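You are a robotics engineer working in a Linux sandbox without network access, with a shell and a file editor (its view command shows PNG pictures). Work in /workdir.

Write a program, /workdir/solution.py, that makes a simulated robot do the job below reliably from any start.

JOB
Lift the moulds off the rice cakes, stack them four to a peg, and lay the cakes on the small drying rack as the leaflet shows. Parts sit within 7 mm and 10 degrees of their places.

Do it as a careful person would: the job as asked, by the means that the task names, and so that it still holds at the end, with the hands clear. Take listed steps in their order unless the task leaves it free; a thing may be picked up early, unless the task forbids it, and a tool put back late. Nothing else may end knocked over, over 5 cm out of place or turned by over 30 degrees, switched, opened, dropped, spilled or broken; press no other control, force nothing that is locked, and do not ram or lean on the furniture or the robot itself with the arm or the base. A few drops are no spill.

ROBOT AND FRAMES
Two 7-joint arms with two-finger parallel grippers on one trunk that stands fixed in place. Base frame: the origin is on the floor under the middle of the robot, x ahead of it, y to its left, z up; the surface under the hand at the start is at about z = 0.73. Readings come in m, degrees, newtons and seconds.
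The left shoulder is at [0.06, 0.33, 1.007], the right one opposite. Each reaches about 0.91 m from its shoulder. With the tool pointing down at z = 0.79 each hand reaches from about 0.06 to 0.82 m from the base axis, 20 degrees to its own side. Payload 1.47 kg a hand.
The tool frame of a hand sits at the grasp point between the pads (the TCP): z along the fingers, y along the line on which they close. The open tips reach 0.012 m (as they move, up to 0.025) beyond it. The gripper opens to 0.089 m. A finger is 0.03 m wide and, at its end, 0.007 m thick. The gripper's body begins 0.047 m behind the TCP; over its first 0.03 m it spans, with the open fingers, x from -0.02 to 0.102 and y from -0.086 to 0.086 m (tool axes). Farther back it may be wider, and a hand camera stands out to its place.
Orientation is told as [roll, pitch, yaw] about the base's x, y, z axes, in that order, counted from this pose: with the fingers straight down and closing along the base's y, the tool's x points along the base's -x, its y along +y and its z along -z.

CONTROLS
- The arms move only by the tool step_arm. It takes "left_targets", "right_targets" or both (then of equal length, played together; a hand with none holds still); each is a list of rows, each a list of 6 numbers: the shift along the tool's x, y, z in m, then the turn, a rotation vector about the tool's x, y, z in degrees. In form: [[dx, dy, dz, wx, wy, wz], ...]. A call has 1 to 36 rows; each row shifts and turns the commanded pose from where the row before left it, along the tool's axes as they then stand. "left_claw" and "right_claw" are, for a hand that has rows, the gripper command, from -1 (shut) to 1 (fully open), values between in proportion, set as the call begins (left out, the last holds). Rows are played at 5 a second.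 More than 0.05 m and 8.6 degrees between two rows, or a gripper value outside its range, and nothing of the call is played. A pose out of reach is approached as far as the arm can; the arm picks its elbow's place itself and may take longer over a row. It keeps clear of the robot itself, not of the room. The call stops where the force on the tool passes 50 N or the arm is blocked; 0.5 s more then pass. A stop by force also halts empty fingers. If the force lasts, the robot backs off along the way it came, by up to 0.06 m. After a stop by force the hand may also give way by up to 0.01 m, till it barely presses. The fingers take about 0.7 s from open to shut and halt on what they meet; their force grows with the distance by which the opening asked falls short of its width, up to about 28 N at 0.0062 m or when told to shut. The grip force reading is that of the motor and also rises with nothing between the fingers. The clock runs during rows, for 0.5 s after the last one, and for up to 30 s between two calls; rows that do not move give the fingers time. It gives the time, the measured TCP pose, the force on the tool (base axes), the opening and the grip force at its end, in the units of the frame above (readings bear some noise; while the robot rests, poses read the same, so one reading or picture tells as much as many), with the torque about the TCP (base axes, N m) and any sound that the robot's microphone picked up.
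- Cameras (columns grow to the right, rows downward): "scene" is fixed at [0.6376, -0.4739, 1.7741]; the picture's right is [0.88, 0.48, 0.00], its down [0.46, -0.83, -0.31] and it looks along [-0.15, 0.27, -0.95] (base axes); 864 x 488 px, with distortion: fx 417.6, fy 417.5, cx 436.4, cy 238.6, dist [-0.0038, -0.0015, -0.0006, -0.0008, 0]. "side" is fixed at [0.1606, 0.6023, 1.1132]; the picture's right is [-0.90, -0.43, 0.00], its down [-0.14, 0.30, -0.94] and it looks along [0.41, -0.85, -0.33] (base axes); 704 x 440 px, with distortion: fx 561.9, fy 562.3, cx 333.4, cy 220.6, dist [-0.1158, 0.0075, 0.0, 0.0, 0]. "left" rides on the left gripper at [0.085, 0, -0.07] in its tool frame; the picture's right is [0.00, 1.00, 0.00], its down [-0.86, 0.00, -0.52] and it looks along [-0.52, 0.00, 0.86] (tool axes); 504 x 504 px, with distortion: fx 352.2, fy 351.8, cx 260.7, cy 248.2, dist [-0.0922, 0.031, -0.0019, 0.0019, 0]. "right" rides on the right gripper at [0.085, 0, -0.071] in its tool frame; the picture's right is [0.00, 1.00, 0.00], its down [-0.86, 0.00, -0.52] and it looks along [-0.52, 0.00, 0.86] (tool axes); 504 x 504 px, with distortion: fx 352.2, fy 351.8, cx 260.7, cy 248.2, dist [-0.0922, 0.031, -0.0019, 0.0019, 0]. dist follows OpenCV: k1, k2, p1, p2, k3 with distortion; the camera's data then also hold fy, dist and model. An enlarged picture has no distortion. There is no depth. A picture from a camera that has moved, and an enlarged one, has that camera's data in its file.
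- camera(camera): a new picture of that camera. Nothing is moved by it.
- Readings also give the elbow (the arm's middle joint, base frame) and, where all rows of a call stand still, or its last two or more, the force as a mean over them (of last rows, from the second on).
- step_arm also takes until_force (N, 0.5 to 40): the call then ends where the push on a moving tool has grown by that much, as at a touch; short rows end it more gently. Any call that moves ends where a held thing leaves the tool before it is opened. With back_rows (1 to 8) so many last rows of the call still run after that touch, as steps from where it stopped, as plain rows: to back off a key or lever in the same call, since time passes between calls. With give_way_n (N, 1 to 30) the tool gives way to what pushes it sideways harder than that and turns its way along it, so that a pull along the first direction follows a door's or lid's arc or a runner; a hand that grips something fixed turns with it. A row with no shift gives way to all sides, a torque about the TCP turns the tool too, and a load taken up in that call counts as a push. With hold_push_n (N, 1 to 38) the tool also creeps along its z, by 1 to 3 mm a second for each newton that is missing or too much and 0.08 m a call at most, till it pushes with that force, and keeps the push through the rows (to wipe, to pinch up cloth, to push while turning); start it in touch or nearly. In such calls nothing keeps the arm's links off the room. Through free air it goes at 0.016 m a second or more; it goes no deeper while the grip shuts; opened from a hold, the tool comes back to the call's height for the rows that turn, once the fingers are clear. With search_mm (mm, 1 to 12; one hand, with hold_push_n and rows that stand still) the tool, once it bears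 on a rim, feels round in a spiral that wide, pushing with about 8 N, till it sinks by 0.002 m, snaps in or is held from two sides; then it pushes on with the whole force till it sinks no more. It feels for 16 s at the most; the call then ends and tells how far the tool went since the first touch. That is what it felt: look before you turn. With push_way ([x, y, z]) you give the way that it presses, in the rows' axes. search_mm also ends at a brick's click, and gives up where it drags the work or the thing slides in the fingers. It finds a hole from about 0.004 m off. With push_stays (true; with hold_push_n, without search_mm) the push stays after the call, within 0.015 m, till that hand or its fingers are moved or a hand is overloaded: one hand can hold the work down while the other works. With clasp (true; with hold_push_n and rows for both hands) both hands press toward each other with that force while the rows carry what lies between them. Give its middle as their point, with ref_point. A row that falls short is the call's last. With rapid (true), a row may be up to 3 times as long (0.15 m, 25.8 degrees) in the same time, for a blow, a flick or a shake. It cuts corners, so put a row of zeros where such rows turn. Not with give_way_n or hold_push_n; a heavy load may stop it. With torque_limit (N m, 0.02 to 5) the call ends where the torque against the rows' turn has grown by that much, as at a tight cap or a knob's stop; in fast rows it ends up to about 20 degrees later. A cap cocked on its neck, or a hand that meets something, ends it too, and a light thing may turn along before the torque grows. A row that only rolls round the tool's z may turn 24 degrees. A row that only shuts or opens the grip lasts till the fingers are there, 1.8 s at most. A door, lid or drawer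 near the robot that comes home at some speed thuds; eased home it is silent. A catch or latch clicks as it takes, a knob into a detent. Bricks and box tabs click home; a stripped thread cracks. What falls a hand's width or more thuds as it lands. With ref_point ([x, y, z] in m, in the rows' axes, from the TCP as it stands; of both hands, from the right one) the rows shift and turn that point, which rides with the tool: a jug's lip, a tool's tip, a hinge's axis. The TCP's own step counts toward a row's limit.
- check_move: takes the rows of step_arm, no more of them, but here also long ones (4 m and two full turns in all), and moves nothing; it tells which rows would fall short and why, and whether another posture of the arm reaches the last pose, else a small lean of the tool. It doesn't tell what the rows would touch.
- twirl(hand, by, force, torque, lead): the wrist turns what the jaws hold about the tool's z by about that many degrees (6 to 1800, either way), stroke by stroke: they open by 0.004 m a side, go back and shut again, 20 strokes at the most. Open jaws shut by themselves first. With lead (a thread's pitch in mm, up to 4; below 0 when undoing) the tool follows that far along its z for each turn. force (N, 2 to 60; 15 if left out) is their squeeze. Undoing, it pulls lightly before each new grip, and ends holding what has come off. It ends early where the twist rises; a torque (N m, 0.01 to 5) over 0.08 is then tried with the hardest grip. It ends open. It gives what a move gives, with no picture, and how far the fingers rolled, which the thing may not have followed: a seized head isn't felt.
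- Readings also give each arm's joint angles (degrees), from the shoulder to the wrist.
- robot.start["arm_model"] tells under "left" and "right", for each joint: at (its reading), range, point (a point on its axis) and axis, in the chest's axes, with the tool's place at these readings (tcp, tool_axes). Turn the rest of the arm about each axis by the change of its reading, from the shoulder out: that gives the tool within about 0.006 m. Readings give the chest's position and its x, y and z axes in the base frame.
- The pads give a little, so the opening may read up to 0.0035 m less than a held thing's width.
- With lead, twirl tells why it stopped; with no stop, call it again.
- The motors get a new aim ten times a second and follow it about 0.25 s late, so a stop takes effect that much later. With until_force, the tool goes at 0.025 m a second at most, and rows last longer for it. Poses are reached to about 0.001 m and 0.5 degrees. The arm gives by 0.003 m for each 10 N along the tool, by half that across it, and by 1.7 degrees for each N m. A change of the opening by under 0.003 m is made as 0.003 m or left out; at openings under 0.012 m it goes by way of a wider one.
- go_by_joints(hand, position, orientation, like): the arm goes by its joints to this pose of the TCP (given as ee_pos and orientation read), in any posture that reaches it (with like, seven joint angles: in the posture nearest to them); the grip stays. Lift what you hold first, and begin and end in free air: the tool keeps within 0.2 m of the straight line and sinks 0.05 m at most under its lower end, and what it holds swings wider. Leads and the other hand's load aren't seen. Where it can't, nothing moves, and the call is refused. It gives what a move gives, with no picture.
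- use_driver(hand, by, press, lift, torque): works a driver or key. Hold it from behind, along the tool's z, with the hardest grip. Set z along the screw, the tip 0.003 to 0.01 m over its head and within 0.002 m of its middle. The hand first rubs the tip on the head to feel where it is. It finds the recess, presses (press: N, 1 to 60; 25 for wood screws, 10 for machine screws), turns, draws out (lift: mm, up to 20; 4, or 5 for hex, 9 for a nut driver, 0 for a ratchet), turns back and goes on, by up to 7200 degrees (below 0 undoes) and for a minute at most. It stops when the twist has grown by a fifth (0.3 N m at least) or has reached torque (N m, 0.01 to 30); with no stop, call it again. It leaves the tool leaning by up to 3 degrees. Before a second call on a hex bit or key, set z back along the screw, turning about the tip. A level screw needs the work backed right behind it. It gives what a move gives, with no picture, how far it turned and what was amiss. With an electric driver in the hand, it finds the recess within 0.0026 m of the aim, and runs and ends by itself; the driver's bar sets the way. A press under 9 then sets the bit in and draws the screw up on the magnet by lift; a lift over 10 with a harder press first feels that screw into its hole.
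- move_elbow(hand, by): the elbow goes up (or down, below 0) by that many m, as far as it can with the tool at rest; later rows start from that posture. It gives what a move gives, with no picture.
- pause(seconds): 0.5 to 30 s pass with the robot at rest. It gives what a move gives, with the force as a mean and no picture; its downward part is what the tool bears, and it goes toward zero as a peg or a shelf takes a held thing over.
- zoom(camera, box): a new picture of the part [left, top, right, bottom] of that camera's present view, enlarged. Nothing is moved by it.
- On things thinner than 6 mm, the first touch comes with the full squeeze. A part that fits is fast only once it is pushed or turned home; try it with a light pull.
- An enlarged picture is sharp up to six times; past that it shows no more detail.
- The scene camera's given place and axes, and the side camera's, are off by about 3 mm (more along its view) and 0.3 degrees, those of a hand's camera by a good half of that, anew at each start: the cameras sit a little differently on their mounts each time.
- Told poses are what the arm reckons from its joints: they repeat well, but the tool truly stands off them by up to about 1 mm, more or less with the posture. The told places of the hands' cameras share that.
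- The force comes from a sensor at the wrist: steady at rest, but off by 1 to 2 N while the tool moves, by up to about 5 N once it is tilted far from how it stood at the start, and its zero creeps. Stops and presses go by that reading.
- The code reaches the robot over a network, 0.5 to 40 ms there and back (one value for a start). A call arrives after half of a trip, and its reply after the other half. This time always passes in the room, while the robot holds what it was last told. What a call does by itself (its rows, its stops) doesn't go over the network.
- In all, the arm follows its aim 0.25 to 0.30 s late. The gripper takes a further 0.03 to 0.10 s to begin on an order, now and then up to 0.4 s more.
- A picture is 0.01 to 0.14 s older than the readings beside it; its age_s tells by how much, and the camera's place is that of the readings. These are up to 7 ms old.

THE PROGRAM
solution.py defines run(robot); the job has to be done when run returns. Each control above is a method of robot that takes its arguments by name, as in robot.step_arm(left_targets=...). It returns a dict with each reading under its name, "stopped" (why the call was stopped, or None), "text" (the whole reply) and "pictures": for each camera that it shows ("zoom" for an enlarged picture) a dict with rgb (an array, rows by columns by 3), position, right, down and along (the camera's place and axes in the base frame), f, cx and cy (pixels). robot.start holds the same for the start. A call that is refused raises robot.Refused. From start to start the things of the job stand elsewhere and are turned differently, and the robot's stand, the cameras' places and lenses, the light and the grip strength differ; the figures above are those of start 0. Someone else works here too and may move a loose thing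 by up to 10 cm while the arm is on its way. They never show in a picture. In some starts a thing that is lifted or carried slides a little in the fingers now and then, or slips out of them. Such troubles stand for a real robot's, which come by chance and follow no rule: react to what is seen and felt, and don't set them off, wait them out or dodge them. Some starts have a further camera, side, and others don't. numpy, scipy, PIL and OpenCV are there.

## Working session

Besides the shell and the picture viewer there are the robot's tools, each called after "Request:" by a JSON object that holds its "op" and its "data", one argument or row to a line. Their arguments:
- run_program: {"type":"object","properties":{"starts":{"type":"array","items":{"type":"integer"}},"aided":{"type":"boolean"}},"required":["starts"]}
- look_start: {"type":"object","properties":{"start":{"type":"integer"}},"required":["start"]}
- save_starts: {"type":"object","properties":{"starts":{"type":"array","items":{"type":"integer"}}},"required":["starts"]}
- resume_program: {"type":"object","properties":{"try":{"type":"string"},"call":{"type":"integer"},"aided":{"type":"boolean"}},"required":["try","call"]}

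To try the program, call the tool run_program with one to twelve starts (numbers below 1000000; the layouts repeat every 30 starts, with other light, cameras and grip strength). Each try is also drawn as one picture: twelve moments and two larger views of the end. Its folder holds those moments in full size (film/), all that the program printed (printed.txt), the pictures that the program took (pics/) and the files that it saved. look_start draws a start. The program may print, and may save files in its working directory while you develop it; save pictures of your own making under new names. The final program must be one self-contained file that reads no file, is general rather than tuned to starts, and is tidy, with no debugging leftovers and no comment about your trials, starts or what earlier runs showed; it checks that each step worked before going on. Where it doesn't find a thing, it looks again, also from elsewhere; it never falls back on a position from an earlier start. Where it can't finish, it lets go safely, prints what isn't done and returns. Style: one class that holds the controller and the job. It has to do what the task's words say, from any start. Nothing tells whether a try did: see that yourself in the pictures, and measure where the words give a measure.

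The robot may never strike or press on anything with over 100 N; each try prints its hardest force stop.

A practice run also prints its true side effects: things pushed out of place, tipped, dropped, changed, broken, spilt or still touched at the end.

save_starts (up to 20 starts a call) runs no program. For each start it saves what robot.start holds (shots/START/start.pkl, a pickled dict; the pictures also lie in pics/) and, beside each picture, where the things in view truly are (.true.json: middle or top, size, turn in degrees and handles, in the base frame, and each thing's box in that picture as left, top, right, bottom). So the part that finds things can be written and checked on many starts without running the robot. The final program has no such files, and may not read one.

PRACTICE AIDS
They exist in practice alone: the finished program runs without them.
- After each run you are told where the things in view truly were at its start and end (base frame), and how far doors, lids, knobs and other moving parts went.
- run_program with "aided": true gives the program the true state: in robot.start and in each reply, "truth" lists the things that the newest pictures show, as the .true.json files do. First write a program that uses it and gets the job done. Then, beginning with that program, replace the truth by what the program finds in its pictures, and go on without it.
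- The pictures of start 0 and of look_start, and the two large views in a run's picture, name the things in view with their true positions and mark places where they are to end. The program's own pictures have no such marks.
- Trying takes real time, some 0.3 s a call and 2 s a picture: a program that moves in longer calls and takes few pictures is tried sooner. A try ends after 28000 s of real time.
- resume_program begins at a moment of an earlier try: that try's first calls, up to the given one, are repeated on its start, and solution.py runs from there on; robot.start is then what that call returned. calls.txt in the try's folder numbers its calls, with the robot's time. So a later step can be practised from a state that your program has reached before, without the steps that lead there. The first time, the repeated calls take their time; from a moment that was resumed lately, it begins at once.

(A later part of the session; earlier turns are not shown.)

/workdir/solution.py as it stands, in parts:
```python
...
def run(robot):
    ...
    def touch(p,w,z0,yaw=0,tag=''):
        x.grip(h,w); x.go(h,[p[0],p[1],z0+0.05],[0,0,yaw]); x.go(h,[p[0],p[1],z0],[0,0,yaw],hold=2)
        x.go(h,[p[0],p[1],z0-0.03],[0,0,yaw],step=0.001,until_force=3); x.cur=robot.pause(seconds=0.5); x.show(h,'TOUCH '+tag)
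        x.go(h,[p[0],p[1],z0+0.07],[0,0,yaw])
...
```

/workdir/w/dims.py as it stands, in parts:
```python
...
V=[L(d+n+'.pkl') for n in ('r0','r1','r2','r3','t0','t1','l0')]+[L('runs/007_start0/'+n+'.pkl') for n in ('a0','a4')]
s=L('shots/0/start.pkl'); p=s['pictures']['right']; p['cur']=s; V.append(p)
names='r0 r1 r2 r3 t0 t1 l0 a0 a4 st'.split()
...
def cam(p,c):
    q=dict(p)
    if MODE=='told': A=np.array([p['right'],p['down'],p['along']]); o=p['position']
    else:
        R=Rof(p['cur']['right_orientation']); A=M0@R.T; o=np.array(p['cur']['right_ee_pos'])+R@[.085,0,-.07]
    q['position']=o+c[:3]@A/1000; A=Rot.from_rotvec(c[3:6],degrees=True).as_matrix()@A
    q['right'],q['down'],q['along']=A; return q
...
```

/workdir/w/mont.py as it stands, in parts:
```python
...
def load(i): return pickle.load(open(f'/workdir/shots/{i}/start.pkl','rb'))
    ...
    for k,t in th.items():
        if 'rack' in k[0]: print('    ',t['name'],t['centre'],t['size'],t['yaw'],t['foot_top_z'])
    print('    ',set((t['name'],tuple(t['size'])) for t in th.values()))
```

```bash
cd /workdir; cat > w/proto.py <<'E'
import time, pickle
from types import SimpleNamespace as Record
import cv2
import numpy as np
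from scipy.optimize import linear_sum_assignment
from scipy.spatial.transform import Rotation

np.set_printoptions(precision=4, suppress=True, linewidth=200)

class Job:
    RACK_HALF = np.array([0.155, 0.150])
    MAT_MIDDLE, MAT_HALF = np.array([0.0, -0.034]), np.array([0.143, 0.104])
    MAT_TOP, FRAME_TOP, PEG_TOP = 0.014, 0.018, 0.092
    PEGS = np.array([[-0.070, 0.110], [0.070, 0.110]])
    PEG_RADIUS = 0.0245
    ROWS = {"black": 0.0345, "pink": -0.0345, "white": -0.104}
    COLUMNS = (-0.1045, -0.035, 0.035, 0.1045)
    TRAY_HALF, TRAY_CORNER, TRAY_FLOOR, TRAY_RIM = np.array([0.154, 0.111]), 0.035, 0.003, 0.028
    MOULD_RADIUS, MOULD_HEIGHT = 0.02925, 0.015
    CAKE_RADIUS, CAKE_HEIGHT = 0.025, 0.018
    YAWS = np.arange(30.0, 331.0, 7.5)
    TILTS = np.array([0.0, 8.0, -8.0, 15.0, -15.0])
    CARRY = 0.130
    JAWS = {"mould": (0.071, 0.054, 0.0585, 0.066), "cake": (0.064, 0.045, 0.045, 0.056)}

    def __init__(self, robot):
        self.robot, self.reading = robot, robot.start
        self.table = 0.73
        self.arms = [self.new_arm(n) for n in ("left", "right")]

    def new_arm(self, name):
        model = self.reading["arm_model"][name]
        joints = np.array(model["point"])
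        flange = np.array(model["tcp"]) - joints[4]
        along = flange @ np.array(model["tool_axes"])[:, 2]
        arm = Record(name=name, shoulder=joints[0] + self.reading["chest position"],
                     stretch=np.linalg.norm(joints[3] - joints[0]) + np.linalg.norm(joints[4] - joints[3]),
                     hand_length=along, wrist_offset=np.sqrt(flange @ flange - along ** 2))
        place, _ = self.measured(arm)
        yaw = self.bearing(arm, place) + 180 + model["axis"][6][2] * model["at"][6]
        arm.pose = np.r_[place, yaw, 0.0]
        self.resync(arm)
        return arm

    def read(self, arm, what): return self.reading[f"{arm.name}_{what}"]

    def measured(self, arm):
        turn = Rotation.from_euler("xyz", self.read(arm, "orientation"), degrees=True)
        return np.array(self.read(arm, "ee_pos")), turn.as_matrix() * [-1, 1, -1]

    def resync(self, arm):
        place, arm.axes = self.measured(arm)
        _, tilt, yaw = self.read(arm, "orientation")
        arm.pose = np.r_[place, yaw + 360 * round((arm.pose[3] - yaw) / 360), tilt]

    @staticmethod
    def bearing(arm, place):
        return np.degrees(np.arctan2(place[..., 1] - arm.shoulder[1], place[..., 0] - arm.shoulder[0]))

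    @staticmethod
    def tool_axes(pose):
        angles = np.asarray(pose)[..., [4, 3]]
        turn = Rotation.from_euler("yz", angles.reshape(-1, 2), degrees=True)
        return turn.as_matrix().reshape(angles.shape[:-1] + (3, 3)) * [-1, 1, -1]

    @staticmethod
    def tip(width): return 0.0255 - 2.97 * (width - 0.0227) ** 2

    def move(self, arm, *goals, width=None, guard=None):
        poses, start = [], arm.pose
        for goal in goals:
            way = goal - start
            if guard:
                shares = np.ones(int(np.linalg.norm(way[:3]) / 0.005) + 1)
            else:
                need = max(np.linalg.norm(way[:3]) / 0.04, np.hypot(*way[3:]) / 8)
                shares = np.r_[0.4, np.ones(int(max(need, 0.2) + 0.2)), 0.4]
            poses += list(start + np.outer(np.cumsum(shares) / shares.sum(), way))
            start = goal
        poses.append(start)
        options = {} if guard is None else {"until_force": guard}
        if width is not None: options[f"{arm.name}_claw"] = float(np.clip(width / 0.0445 - 1, -1, 1))
        t=time.time()
        for first in range(0, len(poses), 36):
            rows = []
            for pose in poses[first:first + 36]:
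                axes = self.tool_axes(pose)
                turn = Rotation.from_matrix(arm.axes.T @ axes).as_rotvec(degrees=True)
                rows.append(np.r_[(pose[:3] - arm.pose[:3]) @ arm.axes, turn].round(7).tolist())
                arm.pose, arm.axes = pose, axes
            self.reading = self.robot.step_arm(**{f"{arm.name}_targets": rows}, **options)
            place, axes = self.measured(arm)
            off = np.degrees(Rotation.from_matrix(axes.T @ arm.axes).magnitude())
            err = (place - arm.pose[:3])*1000
            r=self.reading
            print(f"  mv {arm.name[0]} t={r['clock']} rt={time.time()-t:.1f} n={len(rows)} {arm.pose} err {err.round(1)} {off:.1f} F{self.read(arm,'wrist_force')} w{self.read(arm,'grip_width')} g{self.read(arm,'grasp_force')} J{self.read(arm,'joint angles')} el{self.read(arm,'elbow')} rel{arm.pose[3]-self.bearing(arm,arm.pose):.0f}", r['stopped'] or '', [(k,r[k]) for k in r if not k.startswith(('left_','right_','chest','stopped')) and 'allow' not in k and k not in('text','clock','pictures','truth')] or '')
            if self.reading["stopped"] or np.linalg.norm(place - arm.pose[:3]) > 0.003 or off > 1.5:
                self.resync(arm)
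                return False
        return True

    def set_jaws(self, arm, width): return self.move(arm, width=width)

    def hand_points(self, width):
        half, tip = width / 2, self.tip(width)
        pad = [(x, half + y, tip - z) for x in (-0.015, -0.0075, 0, 0.0075, 0.015) for y in (0, 0.007) for z in (0, 0.012, 0.025, 0.04)]
        back = [(x, half + 0.0135, tip - z) for x in (-0.009, 0, 0.009) for z in (0.008, 0.02, 0.035)]
        link = [(x, half + 0.02 + 0.028 * s, tip - 0.045 - 0.033 * s) for x in (-0.012, 0.012) for s in (0, 0.33, 0.67, 1)]
        palm = [(x, y, -0.047) for x in (-0.02, 0.005, 0.03) for y in (0, 0.018, 0.036, 0.052)]
        camera = [(x, 0.016, z) for x, z in ((0.07, -0.078), (0.09, -0.065), (0.11, -0.09), (-0.055, -0.08))]
        side = np.array(pad + back + link + palm + camera)
        return np.vstack([side, side * [1, -1, 1]])

    @staticmethod
    def to_local(frame, points):
        c, s = np.cos(frame[2]), np.sin(frame[2])
        return (points[..., :2] - frame[:2]) @ np.array([[c, -s], [s, c]])

    @staticmethod
    def to_base(frame, points):
        c, s = np.cos(frame[2]), np.sin(frame[2])
        return np.asarray(points) @ np.array([[c, s], [-s, c]]) + frame[:2]

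    @staticmethod
    def outside(points, half, corner=0.0):
        beyond = np.abs(points) - half + corner
        return np.linalg.norm(np.maximum(beyond, 0), axis=-1) + np.minimum(beyond.max(-1), 0) - corner

    def clearance(self, points, spare):
        height = points[..., 2] - self.table
        gaps = []
        for tray in self.trays:
            edge = self.outside(self.to_local(tray, points), self.TRAY_HALF, self.TRAY_CORNER)
            wall = 0.009 + 0.019 * np.clip((self.TRAY_RIM - height) / (self.TRAY_RIM - self.TRAY_FLOOR), 0, 1)
            gaps.append(np.maximum(height - self.TRAY_RIM, np.maximum(edge, -edge - wall)))
        local = self.to_local(self.rack, points)
        frame = np.maximum(self.outside(local, self.RACK_HALF), -self.outside(local - self.MAT_MIDDLE, self.MAT_HALF))
        gaps.append(np.maximum(height - self.FRAME_TOP, frame))
        posts = [(peg, self.MOULD_RADIUS, self.PEG_TOP) for peg in self.to_base(self.rack, self.PEGS)]
        posts += [(p.place, self.MOULD_RADIUS if p.kind == "mould" else self.CAKE_RADIUS, p.base + self.CAKE_HEIGHT) for p in self.parts]
        for middle, radius, top in posts:
            if min(np.linalg.norm(middle - s) for s in spare) > 0.012:
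                gaps.append(np.maximum(height - top, np.linalg.norm(points[..., :2] - middle, axis=-1) - radius))
        return np.min(gaps, axis=(0, -1))

    def headroom(self, points):
        lean = 0.45 * (points[..., 2] - self.table)
        gaps = []
        for frame, half in [(self.rack, self.RACK_HALF)] + [(t, self.TRAY_HALF) for t in self.trays]:
            ahead = np.array([np.cos(frame[2]), -np.sin(frame[2])])
            axis = np.argmax(np.abs(ahead))
            local = self.to_local(frame, points)
            gaps.append((np.abs(local[..., 1 - axis]) - half[1 - axis], half[axis] + lean - local[..., axis] * np.sign(ahead[axis])))
        aside, far = np.array(gaps).swapaxes(0, 1)
        far = np.take_along_axis(far, aside.argmin(0)[None], 0)[0]
        wall = points[..., 1] - min(t[1] for t in self.trays) + self.TRAY_HALF[1] + 0.03
        return np.minimum(far, wall).min(-1)

    def slack(self, arm, poses):
        down = self.tool_axes(poses)[..., 2]
        wrist = poses[..., :3] - arm.hand_length * down - arm.shoulder
        along = (wrist * down).sum(-1)
        across = np.linalg.norm(wrist - along[..., None] * down, axis=-1) - arm.wrist_offset
        return arm.stretch - np.hypot(along, across)

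    def grip_pose(self, place, base, yaw, tilt, width):
        lean, tip = np.radians(tilt), self.tip(width)
        back = (tip - 0.006) * np.sin(lean)
        return np.stack(np.broadcast_arrays(place[0] + back * np.cos(np.radians(yaw)), place[1] + back * np.sin(np.radians(yaw)),
                        self.table + base + 0.0025 + tip * np.cos(lean) + 0.015 * np.abs(np.sin(lean)), yaw, tilt), -1)

    def stances(self, arm, place, base, opening, held, spare):
        poses = self.grip_pose(place, base, self.bearing(arm, place) + self.YAWS[None], self.TILTS[:, None], held)
        hand = np.vstack([self.hand_points(opening), self.hand_points(held)[::3]])
        points = poses[..., None, :3] + hand @ self.tool_axes(poses).swapaxes(-1, -2)
        room, head = self.clearance(points, spare), self.headroom(points)
        slack = self.slack(arm, self.raised(poses))
        cost = (np.maximum(1 - room / 0.009, 0) ** 2 * 20 + np.maximum(1 - head / 0.02, 0) ** 2 * 5 + np.maximum(1 - slack / 0.05, 0) ** 2 * 5
                + np.maximum(np.abs(self.YAWS - 180) / 30 - 4, 0) ** 2 * 3 + (self.TILTS[:, None] / 15) ** 2 + (self.TILTS[:, None] < 0) * 0.5)
        return poses, np.where((room > 0.001) & (head > 0) & (slack > 0.01), cost, np.inf), room

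    def raised(self, pose):
        pose = np.array(pose); pose[..., 2] = self.table + self.CARRY; return pose

    def route(self, arm, pick, put):
        first = pick[1] + np.abs(pick[0][..., 3] - arm.pose[3]) / 120
        cost = first[:, :, None] + put[1][:, None, :] + np.abs(pick[0][:, :, None, 3] - put[0][:, None, :, 3]) / 60
        t, i, j = np.unravel_index(cost.argmin(), cost.shape)
        return Record(arm=arm, cost=cost[t, i, j], pick=pick[0][t, i], put=put[0][t, j], rooms=(pick[2][t,i],put[2][t,j]))

    def plan(self, parts, places, base, due):
        opening, _, held, loose = self.JAWS["mould" if parts[0].kind == "mould" else "cake"]
        routes = []
        for arm in self.arms:
            picks = [self.stances(arm, p.place, p.base, opening, held, [p.place]) for p in parts]
            puts = [self.stances(arm, q, base, loose, held, [q]) for q in places]
            routes.append([[self.route(arm, a, b) for b in puts] for a in picks])
        cost = np.minimum([[[r.cost + (r.arm is not self.active) * 0.7 for r in row] for row in table] for table in routes], 100)
        pairs = zip(*linear_sum_assignment(cost.min(0)))
        i, j = min(((i, j) for i, j in pairs if due[j]), key=lambda ij: cost.min(0)[ij])
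        route = routes[cost[:, i, j].argmin()][i][j]
        route.part, route.index = parts[i], j
        return route

    def park(self, arm):
        tray = self.trays[self.arms.index(arm)]
        place = np.array([0.33, tray[1] + 0.30, 1.0]) if arm.name == "left" else np.array([min(tray[0] - 0.12, 0.4), tray[1], 1.0])
        yaw = self.bearing(arm, place)
        return self.move(arm, np.r_[place, np.clip(arm.pose[3], yaw + 50, yaw + 310), 0])

class Proto(Job):
    def pic(self, arm, tag, camera=None):
        r = self.robot.camera(camera=camera or arm.name)
        p = r['pictures'][camera or arm.name]
        self.n += 1
        p = dict(p, truth=r['truth'], cur={k: v for k, v in self.reading.items() if k not in ('pictures','arm_model')}, hand=arm.name, tag=tag, note=self.note)
        rgb = p.pop('rgb'); cv2.imwrite(f'{self.n:03d}_{tag}.png', rgb[..., ::-1]); pickle.dump(p, open(f'{self.n:03d}_{tag}.pkl', 'wb'))
        moved = False
        for t in r['truth']:
            if 'rack' in t['name']:
                new = np.r_[t['centre'][:2], np.radians(t['yaw'])]
                if np.abs(new - self.rack).max() > 1e-4: print('RACK MOVED', self.rack, new, tag); moved = True
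                self.rack = new
        self.truth = r['truth']
        return moved

    def run(self, count):
        self.n = 0; self.note = None
        th = self.reading['truth']; th = list({(t['name'], tuple(t['centre'])): t for t in th}.values())
        rack = [t for t in th if 'rack' in t['name']][0]; self.rack = np.r_[rack['centre'][:2], np.radians(rack['yaw'])]
        cakes = [(t['name'].split()[0], np.array(t['centre'][:2])) for t in th if 'cake' in t['name']]
        rings = [np.array(t['centre'][:2]) for t in th if 'mould' in t['name']]
        R = [(k, p) for k, p in cakes if p[1] < self.rack[1]]
        pk = [p for k, p in R if k == 'pink'][0]; bl = [p for k, p in R if k == 'black'][0]
        ws = sorted([p for k, p in R if k == 'white'], key=lambda p: p[0])
        ex = ((ws[1] - pk) + (bl - ws[0])) / 2; ex *= 0.086 / np.linalg.norm(ex)
        cakes += [('black', ws[1] + ex), ('pink', bl + ex)]; rings += [bl, ws[1] + ex, bl + ex]
        self.parts = [Record(kind=k, place=p, base=0.003) for k, p in cakes + [('mould', p) for p in rings]]
        self.trays = []
        for s in (1, -1):
            P = np.array([p for k, p in cakes if s * (p[1] - self.rack[1]) > 0]); v = np.linalg.svd(P - P.mean(0))[2][0]; v *= np.sign(v[0])
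            self.trays.append(np.r_[P.mean(0), np.arctan2(v[1], v[0])])
        print(self.trays, [vars(a) for a in self.arms])
        self.active = None
        for arm, tray in zip(self.arms, self.trays):
            for rel in (60, 170, 280):
                yaw = self.bearing(arm, tray) + rel; d = np.array([np.cos(np.radians(yaw)), np.sin(np.radians(yaw))])
                self.move(arm, np.r_[tray[:2] + 0.04 * d, 0.95, yaw, 12 if rel==170 else 0], width=0.089); self.pic(arm, 'tray')
            self.park(arm)
        self.active = arm = self.arms[1]
        yaw = self.bearing(arm, self.rack) + 200; d = np.array([np.cos(np.radians(yaw)), np.sin(np.radians(yaw))])
        self.move(arm, np.r_[self.rack[:2] + 0.06 * d, 1.03, yaw, 15]); self.pic(arm, 'rack')
        stack = [0, 0]; todo = {k: list(range(4)) for k in self.ROWS}; done = []
        for k in range(count):
            rings = [p for p in self.parts if p.kind == 'mould']
            t=time.time()
            if rings:
                pegs = [i for i in (0, 1) for _ in range(4 - stack[i])]
                r = self.plan(rings, [self.to_base(self.rack, self.PEGS[i]) for i in pegs], self.FRAME_TOP+0.012, [stack[i] == min(stack) for i in pegs])
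                peg = pegs[r.index]; local = self.PEGS[peg]; base = self.FRAME_TOP + 0.015 * stack[peg]; jaws = self.JAWS['mould']
            else:
                kind = [k for k in self.ROWS if any(p.kind == k and p.base < 0.01 for p in self.parts)][0]
                r = self.plan([p for p in self.parts if p.kind == kind and p.base < 0.01], [self.to_base(self.rack, [self.COLUMNS[i], self.ROWS[kind]]) for i in todo[kind]], self.MAT_TOP, [True] * 4)
                col = todo[kind][r.index]; local = np.array([self.COLUMNS[col], self.ROWS[kind]]); base = self.MAT_TOP + 0.0005; jaws = self.JAWS['cake']
            print('PLAN', r.part, r.arm.name, round(r.cost, 2), r.pick, r.put, np.round(r.rooms,4), round(time.time()-t,2))
            if not np.isfinite(r.cost): self.parts = [p for p in self.parts if p is not r.part]; continue
            arm = r.arm; self.note = dict(kind=r.part.kind, src=r.part.place, local=local, base=base, stack=list(stack))
            if arm is not self.active: self.park(self.active); self.active = arm
            self.move(arm, self.raised(r.pick), width=jaws[0]); self.pic(arm, 'hover')
            self.move(arm, r.pick, guard=3); self.set_jaws(arm, jaws[1]); self.pic(arm, 'grip')
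            self.parts = [p for p in self.parts if p is not r.part]
            put = lambda: self.grip_pose(self.to_base(self.rack, local), base, *r.put[3:], jaws[2])
            ok = self.move(arm, self.raised(r.pick), self.raised(put()))
            if not ok and self.reading['stopped']:
                print('SLIP?', self.reading['text']); self.robot.pause(seconds=1); self.pic(arm, 'lost'); print(self.truth)
                self.move(arm, self.raised(arm.pose) + [0, 0, 0.08, 0, 0], width=0.089); self.pic(arm, 'lost2'); self.pic(arm,'lost3','scene'); continue
            while self.pic(arm, 'carry'): self.move(arm, self.raised(put()))
            self.move(arm, put(), guard=4); self.pic(arm, 'low')
            self.set_jaws(arm, jaws[3]); self.move(arm, self.raised(arm.pose)); self.pic(arm, 'after')
            for t in self.truth:
                l = self.to_local(self.rack, np.array(t['centre']))
                if np.linalg.norm(l - local) < 0.02: print('   RESULT', t['name'], (l - local) * 1000, t['foot_top_z'], t['tilt'])
            if rings: stack[peg] += 1
            else: todo[kind].remove(col); self.parts.append(Record(kind=kind, place=self.to_base(self.rack, local), base=self.MAT_TOP))
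        if arm is self.arms[0]: self.park(arm)
        arm = self.arms[1]
        yaw = self.bearing(arm, self.rack) + 200; d = np.array([np.cos(np.radians(yaw)), np.sin(np.radians(yaw))])
        self.move(arm, np.r_[self.rack[:2] + 0.06 * d, 1.03, yaw, 15], width=0.089); self.pic(arm, 'rack')
        self.park(arm)

def run(robot):
    Proto(robot).run(20)
E
cat > w/fake.py <<'E'
import sys,pickle,json,numpy as np,io,contextlib
sys.path.insert(0,'/workdir/w')
import proto
from scipy.spatial.transform import Rotation as Rot
class P(proto.Proto):
    def pic(s,*a): s.truth=[]; return False
    def move(s,arm,*g,**k):
        if g: arm.pose=g[-1]
        return True
for i in map(int,sys.argv[1:]):
    st=pickle.load(open(f'shots/{i}/start.pkl','rb')); st['truth']=[t for c in st['pictures'] for t in json.load(open(f'shots/{i}/pics/000_{c}.true.json'))['things']]
    f=io.StringIO()
    with contextlib.redirect_stdout(f): P(proto.Record(start=st)).run(20)
    print(i); 
    for l in f.getvalue().split('\n'):
        if l.startswith('PLAN'): print(' '.join(l.replace('PLAN namespace(kind=','').replace('place=array','').split()))
E
python3 w/fake.py 0 7
```

```text
0
'mould', ([ 0.608, -0.526]), base=0.003) right 0.18 [ 0.608 -0.526 0.7572 235.323 0. ] [ 0.536 -0.11 0.7842 234.8011 0. ] [0.0117 0.0145] 1.23
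'mould', ([0.56, 0.07]), base=0.003) right 0.07 [ 0.56 0.07 0.7572 241.1542 0. ] [ 0.536 -0.25 0.7842 242.0384 0. ] [0.0115 0.0145] 1.05
'mould', ([ 0.618, -0.441]), base=0.003) right 0.07 [ 0.618 -0.441 0.7572 236.2513 0. ] [ 0.536 -0.11 0.7842 234.8011 0. ] [0.0113 0.0145] 0.9
'mould', ([0.563, 0.156]), base=0.003) right 0.65 [ 0.5616 0.1543 0.7591 231.5095 8. ] [ 0.5347 -0.2518 0.7861 234.5384 8. ] [0.0098 0.0145] 0.74
'mould', ([ 0.7033, -0.452 ]), base=0.003) right 2.2 [ 0.7003 -0.4547 0.7603 221.7654 15. ] [ 0.5329 -0.2526 0.7873 219.5384 15. ] [0.0085 0.0145] 0.55
'mould', ([0.646, 0.067]), base=0.003) right 2.96 [ 0.6433 0.0639 0.7603 229.1121 15. ] [ 0.5332 -0.113 0.7873 227.3011 15. ] [0.0071 0.0145] 0.39
'mould', ([ 0.6933, -0.537 ]), base=0.003) right 2.95 [ 0.6906 -0.534 0.7603 131.9043 15. ] [ 0.5334 -0.2469 0.7873 129.5384 15. ] [0.0085 0.0145] 0.26
'mould', ([0.649, 0.152]), base=0.003) left 2.34 [ 0.646 0.1492 0.7603 223.1875 15. ] [ 0.5329 -0.1126 0.7873 219.7566 15. ] [0.0092 0.0145] 0.12
'black', ([ 0.608, -0.526]), base=0.003) right 1.24 [ 0.6064 -0.5241 0.7614 130.323 8. ] [ 0.6091 -0.1442 0.7724 161.0408 8. ] [0.0089 0.0106] 0.47
'black', ([ 0.7033, -0.452 ]), base=0.003) right 3.07 [ 0.7012 -0.4534 0.7614 214.2654 8. ] [ 0.6093 -0.2161 0.7724 206.7766 8. ] [0.0084 0.0063] 0.35
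'black', ([0.563, 0.156]), base=0.003) right 5.13 [ 0.5589 0.1537 0.7626 209.0095 15. ] [ 0.6076 -0.078 0.7736 212.2679 15. ] [0.0091 0.0055] 0.24
'black', ([0.646, 0.067]), base=0.003) right 5.38 [ 0.6445 0.0626 0.7626 251.6121 15. ] [ 0.6142 -0.2883 0.7736 304.7155 15. ] [0.0085 0.0061] 0.12
'pink', ([0.474, 0.073]), base=0.003) right 0.88 [ 0.4755 0.071 0.7614 306.7217 8. ] [ 0.6821 -0.1469 0.7724 309.0992 8. ] [0.008 0.0087] 0.46
'pink', ([ 0.6933, -0.537 ]), base=0.003) right 2.45 [ 0.6914 -0.5386 0.7614 221.9043 8. ] [ 0.6786 -0.2166 0.7724 220.4981 8. ] [0.0076 0.0101] 0.35
'pink', ([ 0.533, -0.43 ]), base=0.003) right 2.8 [ 0.5309 -0.4314 0.7614 213.065 8. ] [ 0.6791 -0.2866 0.7724 236.6932 8. ] [0.0079 0.0066] 0.23
'pink', ([0.649, 0.152]), base=0.003) right 3.73 [ 0.6458 0.1486 0.7626 226.7899 15. ] [ 0.6772 -0.0788 0.7736 224.7979 15. ] [0.0112 0.0078] 0.12
'white', ([ 0.618, -0.441]), base=0.003) right 1.29 [ 0.6159 -0.4424 0.7614 213.7513 8. ] [ 0.7476 -0.1456 0.7724 195.0068 8. ] [0.0087 0.01 ] 0.46
'white', ([0.56, 0.07]), base=0.003) right 3.55 [ 0.5562 0.0728 0.7626 143.6542 15. ] [ 0.7462 -0.2123 0.7736 144.461 15. ] [0.0098 0.0069] 0.34
'white', ([ 0.522, -0.515]), base=0.003) right 4.18 [ 0.5183 -0.5122 0.7626 143.1815 15. ] [ 0.7461 -0.2819 0.7736 146.2722 15. ] [0.0088 0.0061] 0.23
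'white', ([0.477, 0.159]), base=0.003) right 4.69 [ 0.4732 0.1564 0.7626 214.537 15. ] [ 0.7462 -0.0782 0.7736 215.2433 15. ] [0.0098 0.0061] 0.12
7
'mould', ([ 0.563, -0.538]), base=0.003) right 0.25 [ 0.563 -0.538 0.7572 240.0162 0. ] [ 0.6426 -0.2852 0.7842 236.89 0. ] [0.0097 0.0145] 1.19
'mould', ([ 0.562, -0.452]), base=0.003) right 0.07 [ 0.562 -0.452 0.7572 241.3243 0. ] [ 0.504 -0.3047 0.7842 243.2536 0. ] [0.0104 0.0145] 1.03
'mould', ([ 0.648, -0.451]), base=0.003) right 2.23 [ 0.6453 -0.454 0.7603 228.3585 15. ] [ 0.64 -0.2883 0.7873 229.39 15. ] [0.0084 0.0145] 0.87
'mould', ([0.725, 0.136]), base=0.003) left 6.26 [ 0.7222 0.1389 0.7603 133.7239 15. ] [ 0.5012 -0.3017 0.7873 132.4587 15. ] [0.0085 0.0145] 0.69
'mould', ([0.639, 0.141]), base=0.003) right 2.4 [ 0.6366 0.1377 0.7603 234.1311 15. ] [ 0.6404 -0.2886 0.7873 236.89 15. ] [0.0097 0.0145] 0.56
'mould', ([0.644, 0.227]), base=0.003) left 5.21 [ 0.6421 0.2306 0.7603 117.4847 15. ] [ 0.5021 -0.3011 0.7873 117.4587 15. ] [0.0105 0.0145] 0.4
'mould', ([ 0.649, -0.537]), base=0.003) right 2.91 [ 0.646 -0.5343 0.7603 138.1214 15. ] [ 0.6395 -0.2825 0.7873 139.39 15. ] [0.0085 0.0145] 0.25
'mould', ([0.73 , 0.222]), base=0.003) left 6.47 [ 0.7276 0.2253 0.7603 125.832 15. ] [ 0.5017 -0.3013 0.7873 124.9587 15. ] [0.0066 0.0145] 0.12
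'black', ([ 0.563, -0.538]), base=0.003) right 0.9 [ 0.5612 -0.5362 0.7614 135.0162 8. ] [ 0.5963 -0.2131 0.7724 117.0417 8. ] [0.0096 0.0095] 0.46
'black', ([ 0.648, -0.451]), base=0.003) right 4.25 [ 0.6449 -0.4475 0.7626 130.8585 15. ] [ 0.6632 -0.2021 0.7736 131.588 15. ] [0.0088 0.0061] 0.34
'black', ([0.725, 0.136]), base=0.003) left 3.92 [ 0.7222 0.1398 0.7626 126.2239 15. ] [ 0.5251 -0.2215 0.7736 130.1287 15. ] [0.0106 0.0063] 0.23
'black', ([0.644, 0.227]), base=0.003) left 4.66 [ 0.646 0.2312 0.7626 64.9847 15. ] [ 0.4613 -0.2305 0.7736 65.2467 15. ] [0.0142 0.0061] 0.12
'pink', ([0.73 , 0.222]), base=0.003) left 1.43 [ 0.7285 0.224 0.7614 125.832 8. ] [ 0.5171 -0.1547 0.7724 125.7748 8. ] [0.0078 0.0204] 0.46
'pink', ([0.553, 0.146]), base=0.003) left 1.03 [ 0.5512 0.1477 0.7614 137.0153 8. ] [ 0.586 -0.1453 0.7724 137.8827 8. ] [0.008 0.0095] 0.35
'pink', ([ 0.649, -0.537]), base=0.003) right 2.36 [ 0.6451 -0.5344 0.7626 145.6214 15. ] [ 0.6528 -0.1346 0.7736 145.3956 15. ] [0.0098 0.008 ] 0.23
'pink', ([ 0.476, -0.453]), base=0.003) right 3.43 [ 0.4796 -0.4559 0.7626 141.0083 -15. ] [ 0.4534 -0.1692 0.7736 142.7729 -15. ] [0.0108 0.0078] 0.12
'white', ([ 0.562, -0.452]), base=0.003) right 0.27 [ 0.562 -0.452 0.7595 121.3243 0. ] [ 0.5782 -0.0781 0.7705 115.9214 0. ] [0.0118 0.009 ] 0.48
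'white', ([0.639, 0.141]), base=0.003) right 3.99 [ 0.6358 0.1376 0.7626 226.6311 15. ] [ 0.507 -0.0921 0.7736 245.843 15. ] [0.0088 0.0075] 0.35
'white', ([ 0.477, -0.539]), base=0.003) right 5.22 [ 0.4779 -0.5436 0.7626 280.858 15. ] [ 0.443 -0.1012 0.7736 308.9535 15. ] [0.0086 0.0061] 0.23
'white', ([0.558, 0.232]), base=0.003) right 5.79 [ 0.5541 0.2294 0.7626 213.4615 15. ] [ 0.6443 -0.0722 0.7736 234.0136 15. ] [0.0099 0.0061] 0.12
```

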